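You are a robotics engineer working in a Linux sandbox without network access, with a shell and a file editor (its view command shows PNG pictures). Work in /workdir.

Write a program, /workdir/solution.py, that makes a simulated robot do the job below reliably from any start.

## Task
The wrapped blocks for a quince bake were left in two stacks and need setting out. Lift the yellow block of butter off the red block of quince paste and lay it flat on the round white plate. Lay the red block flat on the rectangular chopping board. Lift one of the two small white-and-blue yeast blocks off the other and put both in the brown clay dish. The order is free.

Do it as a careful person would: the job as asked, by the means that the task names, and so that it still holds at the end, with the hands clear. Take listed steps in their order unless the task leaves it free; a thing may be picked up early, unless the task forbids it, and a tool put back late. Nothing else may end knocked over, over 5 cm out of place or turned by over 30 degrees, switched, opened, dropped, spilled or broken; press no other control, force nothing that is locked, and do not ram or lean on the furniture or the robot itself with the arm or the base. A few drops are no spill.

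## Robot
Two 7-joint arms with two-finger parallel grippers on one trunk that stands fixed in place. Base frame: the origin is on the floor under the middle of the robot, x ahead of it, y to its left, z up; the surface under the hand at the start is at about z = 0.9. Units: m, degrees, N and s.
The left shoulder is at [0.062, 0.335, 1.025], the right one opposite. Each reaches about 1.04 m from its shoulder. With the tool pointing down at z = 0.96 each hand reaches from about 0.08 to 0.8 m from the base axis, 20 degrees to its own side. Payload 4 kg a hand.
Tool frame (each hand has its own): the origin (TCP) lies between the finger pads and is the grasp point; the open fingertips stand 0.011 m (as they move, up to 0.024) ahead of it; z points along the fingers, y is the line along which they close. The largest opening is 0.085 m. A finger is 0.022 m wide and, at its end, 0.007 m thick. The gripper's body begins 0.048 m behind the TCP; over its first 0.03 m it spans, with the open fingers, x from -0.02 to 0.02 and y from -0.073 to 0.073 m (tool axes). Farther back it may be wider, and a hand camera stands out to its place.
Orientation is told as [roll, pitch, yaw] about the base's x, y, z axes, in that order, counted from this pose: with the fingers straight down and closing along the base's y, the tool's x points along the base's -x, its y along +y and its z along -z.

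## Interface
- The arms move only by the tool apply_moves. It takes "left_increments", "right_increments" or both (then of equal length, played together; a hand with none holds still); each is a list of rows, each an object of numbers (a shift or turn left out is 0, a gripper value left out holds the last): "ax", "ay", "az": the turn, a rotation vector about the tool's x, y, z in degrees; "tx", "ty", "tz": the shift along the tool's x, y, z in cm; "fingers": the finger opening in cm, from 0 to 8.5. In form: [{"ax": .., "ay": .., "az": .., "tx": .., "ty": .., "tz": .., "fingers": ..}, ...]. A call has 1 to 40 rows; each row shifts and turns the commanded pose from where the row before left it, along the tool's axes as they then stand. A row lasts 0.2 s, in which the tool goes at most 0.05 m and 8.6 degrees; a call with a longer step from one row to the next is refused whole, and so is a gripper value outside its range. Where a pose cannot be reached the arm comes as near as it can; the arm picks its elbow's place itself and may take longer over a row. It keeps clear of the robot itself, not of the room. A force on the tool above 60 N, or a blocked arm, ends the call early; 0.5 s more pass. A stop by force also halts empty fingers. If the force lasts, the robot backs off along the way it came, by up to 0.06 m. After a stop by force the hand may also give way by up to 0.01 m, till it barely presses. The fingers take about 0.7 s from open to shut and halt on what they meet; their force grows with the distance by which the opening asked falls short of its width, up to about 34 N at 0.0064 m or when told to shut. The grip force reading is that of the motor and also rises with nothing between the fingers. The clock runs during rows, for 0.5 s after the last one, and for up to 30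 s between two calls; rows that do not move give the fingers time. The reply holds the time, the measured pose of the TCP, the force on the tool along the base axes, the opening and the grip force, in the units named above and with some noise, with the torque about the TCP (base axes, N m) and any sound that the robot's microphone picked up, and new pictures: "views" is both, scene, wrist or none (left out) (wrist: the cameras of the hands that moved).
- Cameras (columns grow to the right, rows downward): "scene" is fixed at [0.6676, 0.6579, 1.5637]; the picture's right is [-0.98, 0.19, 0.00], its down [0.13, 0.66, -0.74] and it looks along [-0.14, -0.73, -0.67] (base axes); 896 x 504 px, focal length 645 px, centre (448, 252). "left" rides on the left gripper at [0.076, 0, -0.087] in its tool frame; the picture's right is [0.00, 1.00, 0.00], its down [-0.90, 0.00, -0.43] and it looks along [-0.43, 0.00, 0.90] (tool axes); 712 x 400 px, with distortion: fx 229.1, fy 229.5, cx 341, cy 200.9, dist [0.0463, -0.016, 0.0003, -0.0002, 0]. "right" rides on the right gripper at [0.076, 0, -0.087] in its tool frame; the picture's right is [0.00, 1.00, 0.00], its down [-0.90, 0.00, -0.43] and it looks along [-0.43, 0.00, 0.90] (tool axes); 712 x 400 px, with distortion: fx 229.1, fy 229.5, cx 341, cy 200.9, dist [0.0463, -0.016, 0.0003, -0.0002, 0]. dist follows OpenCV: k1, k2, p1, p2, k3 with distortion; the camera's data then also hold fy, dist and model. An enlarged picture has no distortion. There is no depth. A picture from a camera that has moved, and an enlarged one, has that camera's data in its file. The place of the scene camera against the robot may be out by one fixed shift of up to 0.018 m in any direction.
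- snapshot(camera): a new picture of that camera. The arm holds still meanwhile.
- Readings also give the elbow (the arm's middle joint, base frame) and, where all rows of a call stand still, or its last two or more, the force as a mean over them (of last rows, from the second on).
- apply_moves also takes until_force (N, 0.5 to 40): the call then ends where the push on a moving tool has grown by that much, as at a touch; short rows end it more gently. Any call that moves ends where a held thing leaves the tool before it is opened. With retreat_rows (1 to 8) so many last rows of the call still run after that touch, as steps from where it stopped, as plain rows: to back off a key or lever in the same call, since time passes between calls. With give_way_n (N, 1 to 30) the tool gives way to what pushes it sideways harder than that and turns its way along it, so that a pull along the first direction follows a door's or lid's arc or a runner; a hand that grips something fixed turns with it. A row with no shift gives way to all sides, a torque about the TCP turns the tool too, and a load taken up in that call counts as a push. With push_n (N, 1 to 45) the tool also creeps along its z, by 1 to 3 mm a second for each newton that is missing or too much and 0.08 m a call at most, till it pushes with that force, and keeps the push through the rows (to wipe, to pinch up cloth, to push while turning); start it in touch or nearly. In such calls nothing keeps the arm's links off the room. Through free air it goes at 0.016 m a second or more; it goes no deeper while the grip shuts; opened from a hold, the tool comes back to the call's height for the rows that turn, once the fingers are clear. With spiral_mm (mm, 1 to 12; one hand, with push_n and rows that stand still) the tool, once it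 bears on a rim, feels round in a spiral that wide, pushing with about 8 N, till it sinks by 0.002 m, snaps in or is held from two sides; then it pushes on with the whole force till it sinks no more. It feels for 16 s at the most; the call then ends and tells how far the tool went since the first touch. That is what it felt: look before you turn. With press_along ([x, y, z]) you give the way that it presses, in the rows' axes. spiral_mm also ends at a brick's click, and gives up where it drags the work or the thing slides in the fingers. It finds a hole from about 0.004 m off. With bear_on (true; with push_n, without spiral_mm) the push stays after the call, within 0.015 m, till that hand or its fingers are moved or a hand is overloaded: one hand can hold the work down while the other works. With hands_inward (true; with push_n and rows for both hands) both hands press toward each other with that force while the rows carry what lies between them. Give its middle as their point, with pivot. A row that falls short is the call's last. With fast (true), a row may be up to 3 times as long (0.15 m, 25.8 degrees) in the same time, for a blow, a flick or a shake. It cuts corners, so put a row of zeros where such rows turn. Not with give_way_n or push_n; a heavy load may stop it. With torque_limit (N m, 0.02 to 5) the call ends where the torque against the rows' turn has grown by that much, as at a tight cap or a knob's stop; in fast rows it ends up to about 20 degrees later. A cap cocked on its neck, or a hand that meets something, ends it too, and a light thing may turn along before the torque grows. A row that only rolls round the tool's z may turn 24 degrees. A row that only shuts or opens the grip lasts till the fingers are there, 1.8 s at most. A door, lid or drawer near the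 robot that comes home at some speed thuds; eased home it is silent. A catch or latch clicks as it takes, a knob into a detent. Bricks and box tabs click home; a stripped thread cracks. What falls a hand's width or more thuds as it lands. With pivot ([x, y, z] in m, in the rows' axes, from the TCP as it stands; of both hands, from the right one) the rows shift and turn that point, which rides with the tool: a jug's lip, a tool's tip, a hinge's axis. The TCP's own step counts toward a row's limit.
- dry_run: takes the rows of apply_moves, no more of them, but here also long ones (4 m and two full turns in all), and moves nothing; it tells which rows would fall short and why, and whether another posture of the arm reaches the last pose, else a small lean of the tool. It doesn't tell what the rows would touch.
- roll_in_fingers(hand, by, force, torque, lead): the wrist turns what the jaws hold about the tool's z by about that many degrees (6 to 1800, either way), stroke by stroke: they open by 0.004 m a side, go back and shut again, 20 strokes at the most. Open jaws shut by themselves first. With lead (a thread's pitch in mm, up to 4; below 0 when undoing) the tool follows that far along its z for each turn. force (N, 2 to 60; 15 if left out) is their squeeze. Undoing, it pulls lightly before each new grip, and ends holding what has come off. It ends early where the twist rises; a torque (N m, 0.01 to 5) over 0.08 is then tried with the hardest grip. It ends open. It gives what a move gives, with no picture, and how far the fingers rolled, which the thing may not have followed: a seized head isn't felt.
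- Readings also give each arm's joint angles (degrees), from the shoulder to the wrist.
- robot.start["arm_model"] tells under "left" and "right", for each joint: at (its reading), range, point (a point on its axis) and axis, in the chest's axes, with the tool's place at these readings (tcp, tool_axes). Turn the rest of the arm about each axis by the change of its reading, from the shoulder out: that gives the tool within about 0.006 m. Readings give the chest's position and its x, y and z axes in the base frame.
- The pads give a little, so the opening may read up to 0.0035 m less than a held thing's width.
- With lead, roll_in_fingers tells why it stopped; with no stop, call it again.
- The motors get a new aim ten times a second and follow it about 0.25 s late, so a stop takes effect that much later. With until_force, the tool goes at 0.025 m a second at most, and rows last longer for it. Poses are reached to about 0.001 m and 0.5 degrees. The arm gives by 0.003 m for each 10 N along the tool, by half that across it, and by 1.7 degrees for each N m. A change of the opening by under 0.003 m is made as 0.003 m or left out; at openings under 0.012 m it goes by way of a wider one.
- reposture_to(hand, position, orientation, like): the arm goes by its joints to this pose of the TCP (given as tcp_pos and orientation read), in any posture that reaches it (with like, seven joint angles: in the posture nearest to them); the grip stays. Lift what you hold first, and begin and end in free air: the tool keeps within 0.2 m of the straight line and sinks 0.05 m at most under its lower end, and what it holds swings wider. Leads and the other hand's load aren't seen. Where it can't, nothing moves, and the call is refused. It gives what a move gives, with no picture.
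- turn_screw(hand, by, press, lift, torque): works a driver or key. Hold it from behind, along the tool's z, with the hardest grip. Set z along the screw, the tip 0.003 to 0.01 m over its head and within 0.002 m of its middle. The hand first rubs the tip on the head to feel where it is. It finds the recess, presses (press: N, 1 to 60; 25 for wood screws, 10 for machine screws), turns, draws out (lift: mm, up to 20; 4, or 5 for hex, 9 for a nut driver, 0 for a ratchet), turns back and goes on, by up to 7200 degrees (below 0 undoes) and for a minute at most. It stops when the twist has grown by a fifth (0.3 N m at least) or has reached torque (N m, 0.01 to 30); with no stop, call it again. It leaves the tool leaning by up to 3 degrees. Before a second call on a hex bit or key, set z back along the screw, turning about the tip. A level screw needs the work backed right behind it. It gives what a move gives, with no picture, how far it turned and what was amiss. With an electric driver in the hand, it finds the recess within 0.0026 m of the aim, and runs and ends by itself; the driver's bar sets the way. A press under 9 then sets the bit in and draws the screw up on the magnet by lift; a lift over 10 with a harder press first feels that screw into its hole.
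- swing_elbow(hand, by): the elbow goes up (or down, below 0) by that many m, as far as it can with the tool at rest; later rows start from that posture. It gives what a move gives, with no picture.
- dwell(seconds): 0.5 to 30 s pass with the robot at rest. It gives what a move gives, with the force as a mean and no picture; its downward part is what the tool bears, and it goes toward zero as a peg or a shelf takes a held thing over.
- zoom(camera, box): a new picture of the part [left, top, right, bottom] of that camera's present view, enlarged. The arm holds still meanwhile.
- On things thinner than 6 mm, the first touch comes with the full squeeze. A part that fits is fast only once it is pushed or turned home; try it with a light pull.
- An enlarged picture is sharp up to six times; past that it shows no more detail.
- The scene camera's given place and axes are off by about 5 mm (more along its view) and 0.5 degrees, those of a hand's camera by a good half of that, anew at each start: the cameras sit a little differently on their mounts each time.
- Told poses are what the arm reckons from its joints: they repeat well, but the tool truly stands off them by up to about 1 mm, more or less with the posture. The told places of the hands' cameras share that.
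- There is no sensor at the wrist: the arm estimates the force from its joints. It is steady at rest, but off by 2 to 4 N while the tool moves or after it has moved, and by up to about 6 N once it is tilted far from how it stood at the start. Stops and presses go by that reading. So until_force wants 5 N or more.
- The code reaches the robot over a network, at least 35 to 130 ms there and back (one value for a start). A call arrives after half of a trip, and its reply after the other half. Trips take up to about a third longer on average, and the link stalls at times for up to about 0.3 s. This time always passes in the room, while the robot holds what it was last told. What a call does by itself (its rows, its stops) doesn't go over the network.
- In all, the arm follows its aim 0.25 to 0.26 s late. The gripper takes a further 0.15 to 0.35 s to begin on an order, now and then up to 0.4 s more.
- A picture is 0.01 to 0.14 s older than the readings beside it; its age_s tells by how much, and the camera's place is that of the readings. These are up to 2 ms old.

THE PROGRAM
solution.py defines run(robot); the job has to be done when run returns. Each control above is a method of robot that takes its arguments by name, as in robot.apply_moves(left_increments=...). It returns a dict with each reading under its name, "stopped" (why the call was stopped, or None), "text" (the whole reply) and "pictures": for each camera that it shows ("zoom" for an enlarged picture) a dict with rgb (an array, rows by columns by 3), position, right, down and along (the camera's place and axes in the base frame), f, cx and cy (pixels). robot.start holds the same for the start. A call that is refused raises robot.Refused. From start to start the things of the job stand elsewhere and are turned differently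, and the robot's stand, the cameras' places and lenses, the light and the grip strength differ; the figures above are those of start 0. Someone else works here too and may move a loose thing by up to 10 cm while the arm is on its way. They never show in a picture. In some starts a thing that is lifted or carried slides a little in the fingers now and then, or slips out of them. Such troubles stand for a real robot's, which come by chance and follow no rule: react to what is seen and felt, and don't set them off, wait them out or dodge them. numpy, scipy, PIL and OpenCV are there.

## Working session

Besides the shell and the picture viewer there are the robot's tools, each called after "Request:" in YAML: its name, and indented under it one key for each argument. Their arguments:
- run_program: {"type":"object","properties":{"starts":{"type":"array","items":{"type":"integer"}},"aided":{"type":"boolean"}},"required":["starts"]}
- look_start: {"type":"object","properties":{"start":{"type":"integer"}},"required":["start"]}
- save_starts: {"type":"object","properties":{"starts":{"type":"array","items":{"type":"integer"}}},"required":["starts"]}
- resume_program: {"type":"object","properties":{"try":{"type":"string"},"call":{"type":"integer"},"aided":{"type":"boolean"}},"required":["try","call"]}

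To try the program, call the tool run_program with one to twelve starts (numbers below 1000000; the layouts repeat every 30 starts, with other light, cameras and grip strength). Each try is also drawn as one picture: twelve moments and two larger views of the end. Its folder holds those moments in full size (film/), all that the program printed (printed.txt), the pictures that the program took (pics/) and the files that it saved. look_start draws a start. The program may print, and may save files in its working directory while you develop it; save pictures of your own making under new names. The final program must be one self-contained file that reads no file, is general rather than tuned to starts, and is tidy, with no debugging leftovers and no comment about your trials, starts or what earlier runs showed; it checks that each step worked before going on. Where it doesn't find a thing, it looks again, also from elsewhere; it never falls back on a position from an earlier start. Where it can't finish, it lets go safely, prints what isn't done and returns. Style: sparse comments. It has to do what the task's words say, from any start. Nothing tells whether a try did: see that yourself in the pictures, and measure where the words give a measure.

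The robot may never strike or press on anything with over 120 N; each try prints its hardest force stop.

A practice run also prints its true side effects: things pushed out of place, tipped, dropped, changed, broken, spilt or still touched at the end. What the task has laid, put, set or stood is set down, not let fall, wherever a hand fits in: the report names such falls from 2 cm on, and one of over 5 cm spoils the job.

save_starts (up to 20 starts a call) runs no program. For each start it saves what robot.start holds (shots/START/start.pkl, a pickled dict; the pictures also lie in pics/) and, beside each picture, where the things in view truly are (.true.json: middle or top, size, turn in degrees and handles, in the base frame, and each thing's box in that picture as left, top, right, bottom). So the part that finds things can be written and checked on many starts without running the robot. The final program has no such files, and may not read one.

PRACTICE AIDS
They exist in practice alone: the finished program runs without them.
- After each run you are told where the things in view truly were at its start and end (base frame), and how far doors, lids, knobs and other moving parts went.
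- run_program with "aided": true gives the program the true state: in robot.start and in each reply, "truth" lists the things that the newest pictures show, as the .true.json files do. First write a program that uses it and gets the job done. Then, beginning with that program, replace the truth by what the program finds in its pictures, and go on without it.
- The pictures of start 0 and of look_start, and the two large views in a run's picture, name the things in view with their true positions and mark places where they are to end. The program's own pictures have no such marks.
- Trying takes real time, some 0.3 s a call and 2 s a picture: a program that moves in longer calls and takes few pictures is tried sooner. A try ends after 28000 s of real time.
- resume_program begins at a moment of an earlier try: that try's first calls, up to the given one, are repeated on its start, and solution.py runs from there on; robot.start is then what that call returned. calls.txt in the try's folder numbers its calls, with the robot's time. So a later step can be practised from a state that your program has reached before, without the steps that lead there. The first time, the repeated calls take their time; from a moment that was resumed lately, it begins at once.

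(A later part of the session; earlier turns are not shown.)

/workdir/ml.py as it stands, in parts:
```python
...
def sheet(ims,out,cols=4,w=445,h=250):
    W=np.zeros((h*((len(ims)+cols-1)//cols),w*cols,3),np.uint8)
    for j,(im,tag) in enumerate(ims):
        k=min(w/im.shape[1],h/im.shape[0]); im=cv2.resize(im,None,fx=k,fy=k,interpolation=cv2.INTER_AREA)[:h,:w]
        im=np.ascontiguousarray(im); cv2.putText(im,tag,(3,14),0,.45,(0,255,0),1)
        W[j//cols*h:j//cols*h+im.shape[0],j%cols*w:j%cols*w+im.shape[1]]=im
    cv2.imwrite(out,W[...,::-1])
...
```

Request:
run_program:
  starts: [220,221,222,223,224,225,226,227,228,229]

```text
start 220: the program ran to its end; ended at 164 s after 113 calls; force stops 0; side effects: none; picture: runs/028_start220/film.png
truly, at the start (base frame, m): butter pack middle [0.55, 0.157, 0.97], turned -90.0 degrees; dessert plate top [0.495, 0.543, 0.904], turned -89.0 degrees; quince paste pack middle [0.55, 0.157, 0.925], turned 0.0 degrees; wooden board middle [0.78, 0.157, 0.909], turned -90.0 degrees; yeast pack middle [0.55, -0.003, 0.952], turned -90.0 degrees; clay dish top [0.505, -0.273, 0.906], turned 110.0 degrees; yeast pack middle [0.55, -0.003, 0.917], turned -90.0 degrees; clay dish middle [0.505, -0.273, 0.921], turned 110.0 degrees; dessert plate middle [0.495, 0.543, 0.91], turned -89.0 degrees
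truly, at the end (base frame, m): butter pack middle [0.495, 0.542, 0.929], turned 15.0 degrees; dessert plate top [0.495, 0.543, 0.904], turned -89.0 degrees; quince paste pack middle [0.781, 0.154, 0.943], turned 0.0 degrees; wooden board middle [0.78, 0.157, 0.909], turned -90.0 degrees; yeast pack middle [0.526, -0.277, 0.923], turned -100.0 degrees; clay dish top [0.505, -0.273, 0.906], turned 110.0 degrees; yeast pack middle [0.479, -0.269, 0.923], turned -100.0 degrees; clay dish middle [0.505, -0.273, 0.921], turned 110.0 degrees
truly, parts that move: wide top drawer slides from 0 (shut) to 400 (open) mm: 0 at the start, 0 to 0 on the way, 0 at the end; soap pump slides from 0 (shut) to 18 (open) mm: -0 at the start, -0 to -0 on the way, -0 at the end; front right burner knob turns from 0 (shut) to 170 (open) degrees: 0 at the start, 0 to 0 on the way, 0 at the end; wide middle drawer slides from 0 (shut) to 400 (open) mm: 0 at the start, 0 to 0 on the way, 0 at the end; water filter lever turns from 0 (shut) to 80 (open) degrees: 0 at the start, 0 to 0 on the way, 0 at the end
All four blocks are set out.

start 221: the program ran to its end; ended at 168 s after 130 calls; force stops 0; side effects: none; picture: runs/028_start221/film.png
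truly, at the start (base frame, m): butter pack middle [0.45, 0.057, 0.97], turned -90.0 degrees; dessert plate top [0.47, 0.392, 0.904], turned -143.0 degrees; quince paste pack middle [0.45, 0.057, 0.925], turned 0.0 degrees; wooden board middle [0.68, 0.057, 0.909], turned -90.0 degrees; yeast pack middle [0.45, -0.103, 0.952], turned -90.0 degrees; clay dish top [0.468, -0.286, 0.906], turned 169.0 degrees; yeast pack middle [0.45, -0.103, 0.917], turned -90.0 degrees; clay dish middle [0.468, -0.286, 0.921], turned 169.0 degrees; soap pump middle [0.804, -0.183, 1.054], slid to -0.0 (shut 0.0, open 0.018); dessert plate middle [0.47, 0.392, 0.91], turned -143.0 degrees; soap dispenser middle [0.814, -0.179, 0.961], turned -70.0 degrees; water filter lever middle [0.801, -0.39, 1.183], turned to 0.0 degrees (shut 0.0, open 80.0); oil cruet middle [0.815, -0.287, 0.977], turned -90.0 degrees
truly, at the end (base frame, m): butter pack middle [0.47, 0.391, 0.929], turned 30.0 degrees; dessert plate top [0.47, 0.392, 0.904], turned -143.0 degrees; quince paste pack middle [0.68, 0.056, 0.943], turned 0.0 degrees; wooden board middle [0.68, 0.057, 0.909], turned -90.0 degrees; yeast pack middle [0.49, -0.289, 0.923], turned -100.0 degrees; clay dish top [0.468, -0.286, 0.906], turned 169.0 degrees; yeast pack middle [0.445, -0.282, 0.923], turned 170.0 degrees; water filter lever middle [0.801, -0.39, 1.183], turned to 0.0 degrees (shut 0.0, open 80.0); clay dish middle [0.468, -0.286, 0.921], turned 169.0 degrees; dessert plate middle [0.47, 0.392, 0.91], turned -143.0 degrees; serving spoon middle [0.624, 0.633, 1.066], turned -118.0 degrees; whisk middle [0.678, 0.655, 1.084], turned -14.0 degrees; nylon turner middle [0.607, 0.663, 1.035], turned -179.0 degrees
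truly, parts that move: soap pump slides from 0 (shut) to 18 (open) mm: -0 at the start, -0 to -0 on the way, -0 at the end; water filter lever turns from 0 (shut) to 80 (open) degrees: 0 at the start, 0 to 0 on the way, 0 at the end; wide top drawer slides from 0 (shut) to 400 (open) mm: 0 at the start, 0 to 0 on the way, 0 at the end; tap lever turns from 0 (shut) to 28 (open) degrees: -0 at the start, -0 to -0 on the way, -0 at the end
second yeast: it has slipped out
All four blocks are set out.

start 222: the program ran to its end; ended at 146 s after 112 calls; force stops 0; side effects: none; picture: runs/028_start222/film.png
truly, at the start (base frame, m): butter pack middle [0.608, -0.01, 0.97], turned -90.0 degrees; dessert plate top [0.624, 0.318, 0.904], turned 129.0 degrees; quince paste pack middle [0.608, -0.01, 0.925], turned 0.0 degrees; wooden board middle [0.838, -0.01, 0.909], turned -90.0 degrees; yeast pack middle [0.608, -0.17, 0.952], turned -90.0 degrees; clay dish top [0.782, -0.27, 0.906], turned -73.0 degrees; yeast pack middle [0.608, -0.17, 0.917], turned -90.0 degrees; dessert plate middle [0.624, 0.318, 0.91], turned 129.0 degrees
truly, at the end (base frame, m): butter pack middle [0.625, 0.318, 0.929], turned -15.0 degrees; dessert plate top [0.624, 0.318, 0.904], turned 129.0 degrees; quince paste pack middle [0.838, -0.007, 0.943], turned 0.0 degrees; wooden board middle [0.838, -0.01, 0.909], turned -90.0 degrees; yeast pack middle [0.805, -0.264, 0.923], turned -80.0 degrees; clay dish top [0.782, -0.27, 0.906], turned -73.0 degrees; yeast pack middle [0.756, -0.273, 0.923], turned -80.0 degrees; serving spoon middle [0.724, 0.532, 1.066], turned -119.0 degrees; nylon turner middle [0.707, 0.563, 1.035], turned -179.0 degrees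; ladle middle [0.727, 0.59, 1.052], turned 118.0 degrees; dessert plate middle [0.624, 0.318, 0.91], turned 129.0 degrees; whisk middle [0.778, 0.555, 1.084], turned -14.0 degrees
truly, parts that move: wide top drawer slides from 0 (shut) to 400 (open) mm: 0 at the start, 0 to 0 on the way, 0 at the end; soap pump slides from 0 (shut) to 18 (open) mm: -0 at the start, -0 to -0 on the way, -0 at the end; wide middle drawer slides from 0 (shut) to 400 (open) mm: 0 at the start, 0 to 0 on the way, 0 at the end; water filter lever turns from 0 (shut) to 80 (open) degrees: 0 at the start, 0 to 0 on the way, 0 at the end
All four blocks are set out.

start 223: the program ran to its end; ended at 149 s after 113 calls; force stops 0; side effects: none; picture: runs/028_start223/film.png
truly, at the start (base frame, m): butter pack middle [0.46, 0.09, 0.97], turned -90.0 degrees; dessert plate top [0.548, 0.379, 0.904], turned 97.0 degrees; quince paste pack middle [0.46, 0.09, 0.925], turned 0.0 degrees; wooden board middle [0.695, 0.068, 0.909], turned -15.0 degrees; yeast pack middle [0.46, -0.07, 0.952], turned -90.0 degrees; clay dish top [0.459, -0.287, 0.906], turned -54.0 degrees; yeast pack middle [0.46, -0.07, 0.917], turned -90.0 degrees; clay dish middle [0.459, -0.287, 0.921], turned -54.0 degrees; dessert plate middle [0.548, 0.379, 0.91], turned 97.0 degrees
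truly, at the end (base frame, m): butter pack middle [0.548, 0.377, 0.929], turned 14.0 degrees; dessert plate top [0.548, 0.379, 0.904], turned 97.0 degrees; quince paste pack middle [0.696, 0.065, 0.943], turned -15.0 degrees; wooden board middle [0.695, 0.068, 0.909], turned -15.0 degrees; yeast pack middle [0.481, -0.294, 0.923], turned -100.0 degrees; clay dish top [0.459, -0.287, 0.906], turned -54.0 degrees; yeast pack middle [0.434, -0.286, 0.923], turned -100.0 degrees; clay dish middle [0.459, -0.287, 0.921], turned -54.0 degrees; dessert plate middle [0.548, 0.379, 0.91], turned 97.0 degrees
truly, parts that move: wide top drawer slides from 0 (shut) to 400 (open) mm: 0 at the start, 0 to 0 on the way, 0 at the end; soap pump slides from 0 (shut) to 18 (open) mm: -0 at the start, -0 to -0 on the way, -0 at the end; wide middle drawer slides from 0 (shut) to 400 (open) mm: 0 at the start, 0 to 0 on the way, 0 at the end
All four blocks are set out.

start 224: the program ran to its end; ended at 208 s after 160 calls; force stops 0; side effects: none; picture: runs/028_start224/film.png
truly, at the start (base frame, m): butter pack middle [0.45, 0.191, 0.97], turned -90.0 degrees; dessert plate top [0.423, 0.461, 0.904], turned -30.0 degrees; quince paste pack middle [0.45, 0.191, 0.925], turned 0.0 degrees; wooden board middle [0.68, 0.191, 0.909], turned -90.0 degrees; yeast pack middle [0.45, 0.031, 0.952], turned -90.0 degrees; clay dish top [0.61, -0.14, 0.906], turned -82.0 degrees; yeast pack middle [0.45, 0.031, 0.917], turned -90.0 degrees; dessert plate middle [0.423, 0.461, 0.91], turned -30.0 degrees; clay dish middle [0.61, -0.14, 0.921], turned -82.0 degrees; serving spoon middle [0.624, 0.582, 1.066], turned -119.0 degrees; nylon turner middle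 [0.607, 0.613, 1.035], turned -179.0 degrees; soap pump middle [0.804, -0.049, 1.054], slid to -0.0 (shut 0.0, open 0.018)
truly, at the end (base frame, m): butter pack middle [0.423, 0.464, 0.927], turned 0.0 degrees; dessert plate top [0.423, 0.461, 0.904], turned -30.0 degrees; quince paste pack middle [0.68, 0.194, 0.943], turned 0.0 degrees; wooden board middle [0.68, 0.191, 0.909], turned -90.0 degrees; yeast pack middle [0.632, -0.134, 0.923], turned -170.0 degrees; clay dish top [0.61, -0.14, 0.906], turned -82.0 degrees; yeast pack middle [0.585, -0.143, 0.923], turned -170.0 degrees; serving spoon middle [0.624, 0.582, 1.066], turned -119.0 degrees; nylon turner middle [0.607, 0.613, 1.035], turned -179.0 degrees; ladle middle [0.627, 0.64, 1.052], turned 118.0 degrees; dessert plate middle [0.423, 0.461, 0.91], turned -30.0 degrees
truly, parts that move: soap pump slides from 0 (shut) to 18 (open) mm: -0 at the start, -0 to -0 on the way, -0 at the end; wide top drawer slides from 0 (shut) to 400 (open) mm: 0 at the start, 0 to 0 on the way, 0 at the end; wide middle drawer slides from 0 (shut) to 400 (open) mm: 0 at the start, 0 to 0 on the way, 0 at the end; front right burner knob turns from 0 (shut) to 170 (open) degrees: 0 at the start, 0 to 0 on the way, 0 at the end
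quince: it is not where it was
first yeast: it has slipped out
second yeast: it has slipped out
All four blocks are set out.

start 225: the program ran to its end; ended at 160 s after 124 calls; force stops 0; side effects: none; picture: runs/028_start225/film.png
truly, at the start (base frame, m): butter pack middle [0.446, -0.01, 0.97], turned -90.0 degrees; dessert plate top [0.451, 0.323, 0.904], turned -86.0 degrees; quince paste pack middle [0.446, -0.01, 0.925], turned 0.0 degrees; wooden board middle [0.74, 0.196, 0.909], turned -128.0 degrees; yeast pack middle [0.446, -0.17, 0.952], turned -90.0 degrees; clay dish top [0.56, -0.372, 0.906], turned 90.0 degrees; yeast pack middle [0.446, -0.17, 0.917], turned -90.0 degrees; dessert plate middle [0.451, 0.323, 0.91], turned -86.0 degrees; clay dish middle [0.56, -0.372, 0.921], turned 90.0 degrees
truly, at the end (base frame, m): butter pack middle [0.45, 0.321, 0.929], turned 15.0 degrees; dessert plate top [0.451, 0.323, 0.904], turned -86.0 degrees; quince paste pack middle [0.739, 0.194, 0.943], turned -38.0 degrees; wooden board middle [0.74, 0.196, 0.909], turned -128.0 degrees; yeast pack middle [0.582, -0.376, 0.923], turned -100.0 degrees; clay dish top [0.56, -0.372, 0.906], turned 90.0 degrees; yeast pack middle [0.536, -0.367, 0.923], turned -100.0 degrees; serving spoon middle [0.674, 0.532, 1.066], turned -119.0 degrees; nylon turner middle [0.657, 0.563, 1.035], turned -179.0 degrees; ladle middle [0.677, 0.59, 1.052], turned 118.0 degrees; dessert plate middle [0.451, 0.323, 0.91], turned -86.0 degrees; clay dish middle [0.56, -0.372, 0.921], turned 90.0 degrees; whisk middle [0.728, 0.555, 1.084], turned -14.0 degrees; soap pump middle [0.8, -0.25, 1.054], slid to -0.0 (shut 0.0, open 0.018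)
truly, parts that move: soap pump slides from 0 (shut) to 18 (open) mm: -0 at the start, -0 to -0 on the way, -0 at the end; wide top drawer slides from 0 (shut) to 400 (open) mm: 0 at the start, 0 to 0 on the way, 0 at the end
quince: it is not where it was
All four blocks are set out.

start 226: the program ran to its end; ended at 150 s after 114 calls; force stops 0; side effects: none; picture: runs/028_start226/film.png
truly, at the start (base frame, m): butter pack middle [0.55, 0.08, 0.97], turned -90.0 degrees; dessert plate top [0.718, 0.375, 0.904], turned -112.0 degrees; quince paste pack middle [0.55, 0.08, 0.925], turned 0.0 degrees; wooden board middle [0.761, 0.073, 0.909], turned -90.0 degrees; yeast pack middle [0.55, -0.08, 0.952], turned -90.0 degrees; clay dish top [0.537, -0.198, 0.906], turned 79.0 degrees; yeast pack middle [0.55, -0.08, 0.917], turned -90.0 degrees; clay dish middle [0.537, -0.198, 0.921], turned 79.0 degrees; dessert plate middle [0.718, 0.375, 0.91], turned -112.0 degrees
truly, at the end (base frame, m): butter pack middle [0.718, 0.375, 0.926], turned 0.0 degrees; dessert plate top [0.718, 0.375, 0.904], turned -112.0 degrees; quince paste pack middle [0.761, 0.074, 0.943], turned 0.0 degrees; wooden board middle [0.761, 0.073, 0.909], turned -90.0 degrees; yeast pack middle [0.56, -0.195, 0.923], turned -80.0 degrees; clay dish top [0.537, -0.198, 0.906], turned 79.0 degrees; yeast pack middle [0.513, -0.202, 0.923], turned -170.0 degrees; clay dish middle [0.537, -0.198, 0.921], turned 79.0 degrees
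truly, parts that move: wide top drawer slides from 0 (shut) to 400 (open) mm: 0 at the start, 0 to 0 on the way, 0 at the end; soap pump slides from 0 (shut) to 18 (open) mm: -0 at the start, -0 to -0 on the way, -0 at the end; wide middle drawer slides from 0 (shut) to 400 (open) mm: 0 at the start, 0 to 0 on the way, 0 at the end
All four blocks are set out.

start 227: the program ran to its end; ended at 163 s after 116 calls; force stops 0; side effects: none; picture: runs/028_start227/film.png
truly, at the start (base frame, m): butter pack middle [0.5, 0.203, 0.97], turned -90.0 degrees; dessert plate top [0.472, 0.482, 0.904], turned -131.0 degrees; quince paste pack middle [0.5, 0.203, 0.925], turned 0.0 degrees; wooden board middle [0.708, 0.161, 0.909], turned 0.0 degrees; yeast pack middle [0.5, 0.043, 0.952], turned -90.0 degrees; clay dish top [0.5, -0.259, 0.906], turned 23.0 degrees; yeast pack middle [0.5, 0.043, 0.917], turned -90.0 degrees; dessert plate middle [0.472, 0.482, 0.91], turned -131.0 degrees; clay dish middle [0.5, -0.259, 0.921], turned 23.0 degrees
truly, at the end (base frame, m): butter pack middle [0.471, 0.48, 0.928], turned 0.0 degrees; dessert plate top [0.472, 0.482, 0.904], turned -131.0 degrees; quince paste pack middle [0.707, 0.159, 0.943], turned 0.0 degrees; wooden board middle [0.708, 0.161, 0.909], turned 0.0 degrees; yeast pack middle [0.524, -0.265, 0.923], turned 170.0 degrees; clay dish top [0.5, -0.259, 0.906], turned 23.0 degrees; yeast pack middle [0.477, -0.257, 0.923], turned 170.0 degrees; clay dish middle [0.5, -0.259, 0.921], turned 23.0 degrees; serving spoon middle [0.674, 0.582, 1.066], turned -119.0 degrees; dessert plate middle [0.472, 0.482, 0.91], turned -131.0 degrees; nylon turner middle [0.657, 0.613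, 1.035], turned -179.0 degrees; ladle middle [0.677, 0.64, 1.052], turned 118.0 degrees; whisk middle [0.728, 0.605, 1.084], turned -14.0 degrees
truly, parts that move: wide top drawer slides from 0 (shut) to 400 (open) mm: 0 at the start, 0 to 0 on the way, 0 at the end; soap pump slides from 0 (shut) to 18 (open) mm: -0 at the start, -0 to -0 on the way, -0 at the end; wide middle drawer slides from 0 (shut) to 400 (open) mm: 0 at the start, 0 to 0 on the way, 0 at the end; front right burner knob turns from 0 (shut) to 170 (open) degrees: 0 at the start, 0 to 0 on the way, 0 at the end
All four blocks are set out.

start 228: the program ran to its end; ended at 151 s after 112 calls; force stops 0; side effects: none; picture: runs/028_start228/film.png
truly, at the start (base frame, m): butter pack middle [0.5, 0.002, 0.97], turned -90.0 degrees; dessert plate top [0.623, 0.375, 0.904], turned -80.0 degrees; quince paste pack middle [0.5, 0.002, 0.925], turned 0.0 degrees; wooden board middle [0.68, 0.107, 0.909], turned -88.0 degrees; yeast pack middle [0.5, -0.158, 0.952], turned -90.0 degrees; clay dish top [0.694, -0.263, 0.906], turned -131.0 degrees; yeast pack middle [0.5, -0.158, 0.917], turned -90.0 degrees; clay dish middle [0.694, -0.263, 0.921], turned -131.0 degrees; dessert plate middle [0.623, 0.375, 0.91], turned -80.0 degrees
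truly, at the end (base frame, m): butter pack middle [0.623, 0.378, 0.927], turned 0.0 degrees; dessert plate top [0.623, 0.375, 0.904], turned -80.0 degrees; quince paste pack middle [0.68, 0.111, 0.943], turned 3.0 degrees; wooden board middle [0.68, 0.107, 0.909], turned -88.0 degrees; yeast pack middle [0.716, -0.264, 0.923], turned -90.0 degrees; clay dish top [0.694, -0.263, 0.906], turned -131.0 degrees; yeast pack middle [0.667, -0.263, 0.923], turned -90.0 degrees; water filter lever middle [0.851, -0.44, 1.183], turned to 0.0 degrees (shut 0.0, open 80.0); serving spoon middle [0.674, 0.583, 1.066], turned -118.0 degrees; nylon turner middle [0.657, 0.613, 1.035], turned -179.0 degrees; dessert plate middle [0.623, 0.375, 0.91], turned -80.0 degrees; ladle middle [0.677, 0.64, 1.052], turned 118.0 degrees; whisk middle [0.728, 0.605, 1.084], turned -14.0 degrees
truly, parts that move: water filter lever turns from 0 (shut) to 80 (open) degrees: 0 at the start, 0 to 0 on the way, 0 at the end; wide top drawer slides from 0 (shut) to 400 (open) mm: 0 at the start, 0 to 0 on the way, 0 at the end; soap pump slides from 0 (shut) to 18 (open) mm: -0 at the start, -0 to -0 on the way, -0 at the end; wide middle drawer slides from 0 (shut) to 400 (open) mm: 0 at the start, 0 to 0 on the way, 0 at the end; tap temperature collar turns from 0 (shut) to 60 (open) degrees: 0 at the start, 0 to 0 on the way, 0 at the end; tap lever turns from 0 (shut) to 28 (open) degrees: -0 at the start, -0 to -0 on the way, -0 at the end
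All four blocks are set out.

start 229: the program ran to its end; ended at 201 s after 150 calls; force stops 0; side effects: none; picture: runs/028_start229/film.png
truly, at the start (base frame, m): butter pack middle [0.5, 0.227, 0.97], turned -90.0 degrees; dessert plate top [0.642, 0.402, 0.904], turned 94.0 degrees; quince paste pack middle [0.5, 0.227, 0.925], turned 0.0 degrees; wooden board middle [0.71, 0.184, 0.909], turned 179.0 degrees; yeast pack middle [0.5, 0.067, 0.952], turned -90.0 degrees; clay dish top [0.577, -0.232, 0.906], turned 84.0 degrees; yeast pack middle [0.5, 0.067, 0.917], turned -90.0 degrees; clay dish middle [0.577, -0.232, 0.921], turned 84.0 degrees; dessert plate middle [0.642, 0.402, 0.91], turned 94.0 degrees
truly, at the end (base frame, m): butter pack middle [0.642, 0.404, 0.927], turned 0.0 degrees; dessert plate top [0.642, 0.402, 0.904], turned 94.0 degrees; quince paste pack middle [0.71, 0.184, 0.943], turned 0.0 degrees; wooden board middle [0.71, 0.184, 0.909], turned 179.0 degrees; yeast pack middle [0.603, -0.233, 0.923], turned 173.0 degrees; clay dish top [0.577, -0.232, 0.906], turned 84.0 degrees; yeast pack middle [0.551, -0.234, 0.923], turned 180.0 degrees; serving spoon middle [0.674, 0.582, 1.066], turned -119.0 degrees; nylon turner middle [0.657, 0.613, 1.035], turned -179.0 degrees; clay dish middle [0.577, -0.232, 0.921], turned 84.0 degrees; ladle middle [0.677, 0.64, 1.052], turned 118.0 degrees; whisk middle [0.728, 0.605, 1.084], turned -14.0 degrees
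truly, parts that move: wide top drawer slides from 0 (shut) to 400 (open) mm: 0 at the start, 0 to 0 on the way, 0 at the end; soap pump slides from 0 (shut) to 18 (open) mm: -0 at the start, -0 to -0 on the way, -0 at the end; wide middle drawer slides from 0 (shut) to 400 (open) mm: 0 at the start, 0 to 0 on the way, 0 at the end
second yeast: it has slipped out
second yeast: it has slipped out
All four blocks are set out.
```

View /workdir/runs/028_start224/film.png

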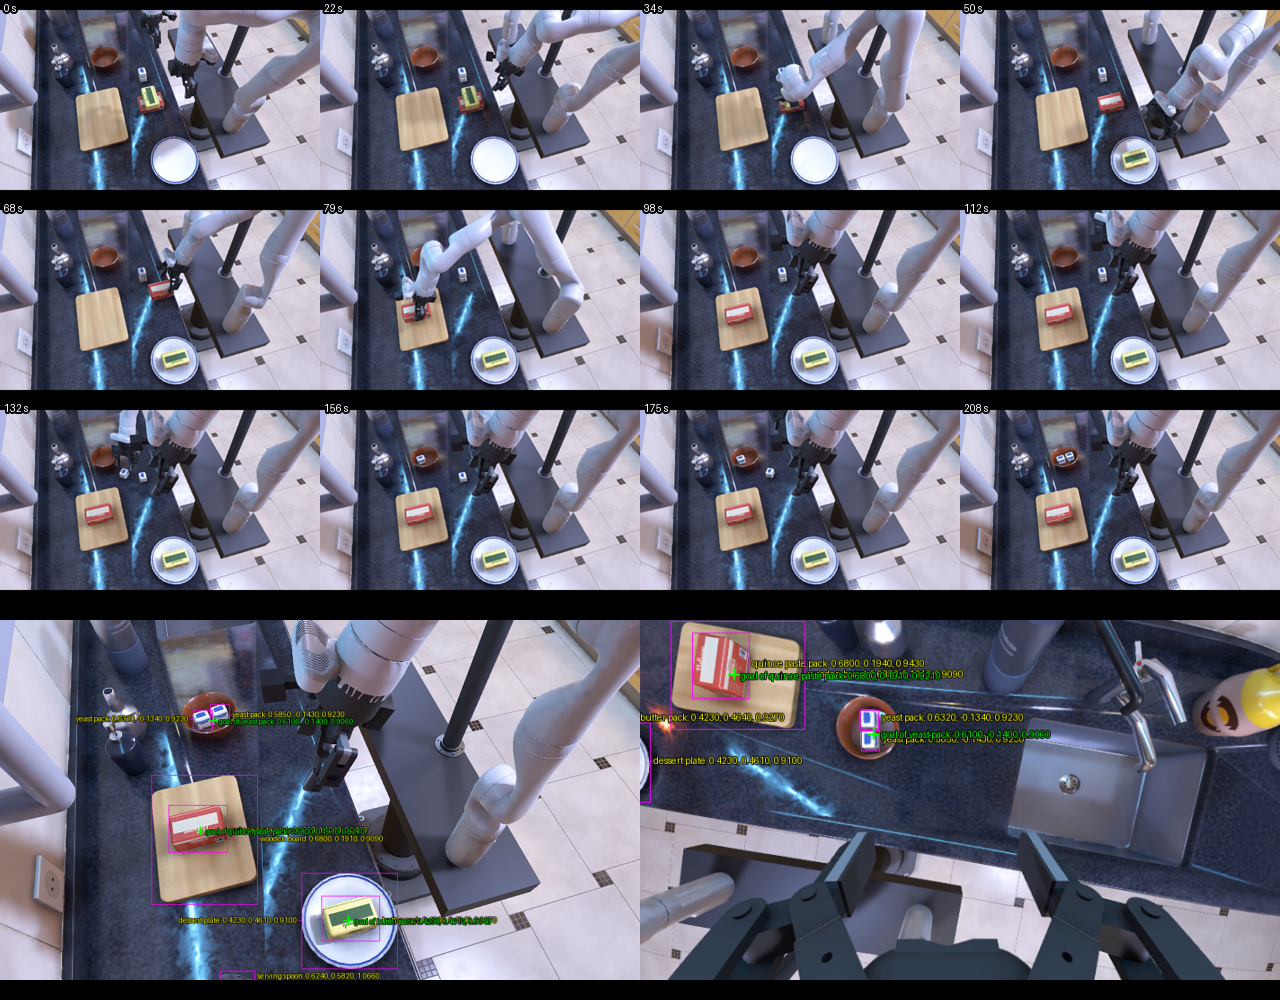

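```bash
cd /workdir && python3 - <<'E'
import cv2,ml,glob
ims=[]
for s in (224,225):
    F=sorted(glob.glob(f'runs/028_start{s}/pics/*_zoom.png'))
    ims+=[(cv2.imread(f)[...,::-1].copy(),f'{s} {f[-12:-9]}') for f in F[12:15]]
ml.sheet(ims,'pics/a.png',3,480,270)
E
md5sum solution.py runs/028_start229/solution.py; wc -l solution.py; awk 'length>120' solution.py; grep -n "open(\|pickle\|truth\|imwrite\|sleep\|print(" solution.py; grep -n "#" solution.py; grep -c "slipped" runs/02[5678]_*/printed.txt | grep -v ":0"; grep -l "not where" runs/02[5678]_*/printed.txt; python3 -m pyflakes solution.py 2>&1 | head
```

```text
324f5c51df9168ce9bcf0ea8e6bfaba7  solution.py
324f5c51df9168ce9bcf0ea8e6bfaba7  runs/028_start229/solution.py
1129 solution.py
416:        print(trouble)
1114:                print(f"{name}: {trouble}")
1129:    print("Not set out: " + ", ".join(job.undone()) if job.undone() else "All four blocks are set out.")
24:# Height above the counter by distance from the middle.
35:# ---------------------------------------------------------------- shapes
144:# ---------------------------------------------------------------- vision
146:# A good match finds a thing; a faint one only confirms it where it is expected.
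149:# How far a fit may shift (m) and turn (rad) a thing, along and about three axes.
154:# How far from the outline (m) edges are sought, in each round of a fit.
392:# ---------------------------------------------------------------- arms
580:# ---------------------------------------------------------------- planning
750:# ---------------------------------------------------------------- the job
756:# Back and aside (m) from above a thing, for the slanting one of two close views.
759:# Grip forces (N). Butter and paste dent under much more than the firm one.
850:    # -- finding things
960:    # -- moving a block
runs/026_start207/printed.txt:1
runs/027_start212/printed.txt:1
runs/027_start219/printed.txt:1
runs/028_start221/printed.txt:1
runs/028_start224/printed.txt:2
runs/028_start229/printed.txt:2
runs/026_start201/printed.txt
runs/026_start208/printed.txt
runs/028_start224/printed.txt
runs/028_start225/printed.txt
python3.13: No module named pyflakes
```

View /workdir/pics/a.png

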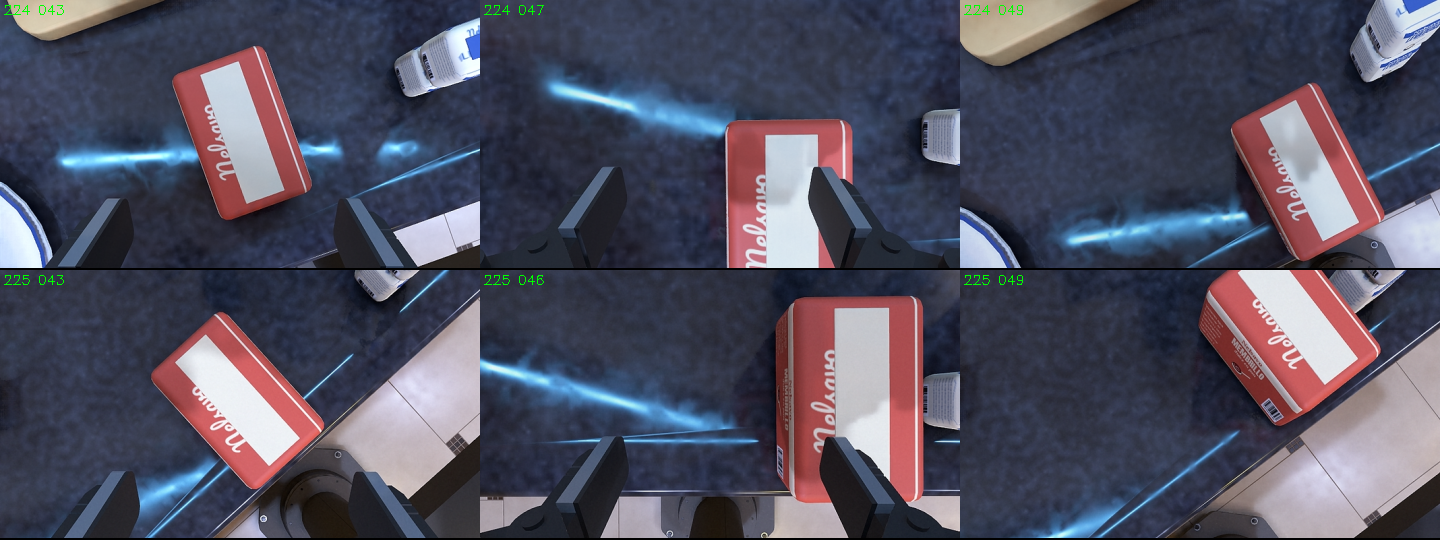

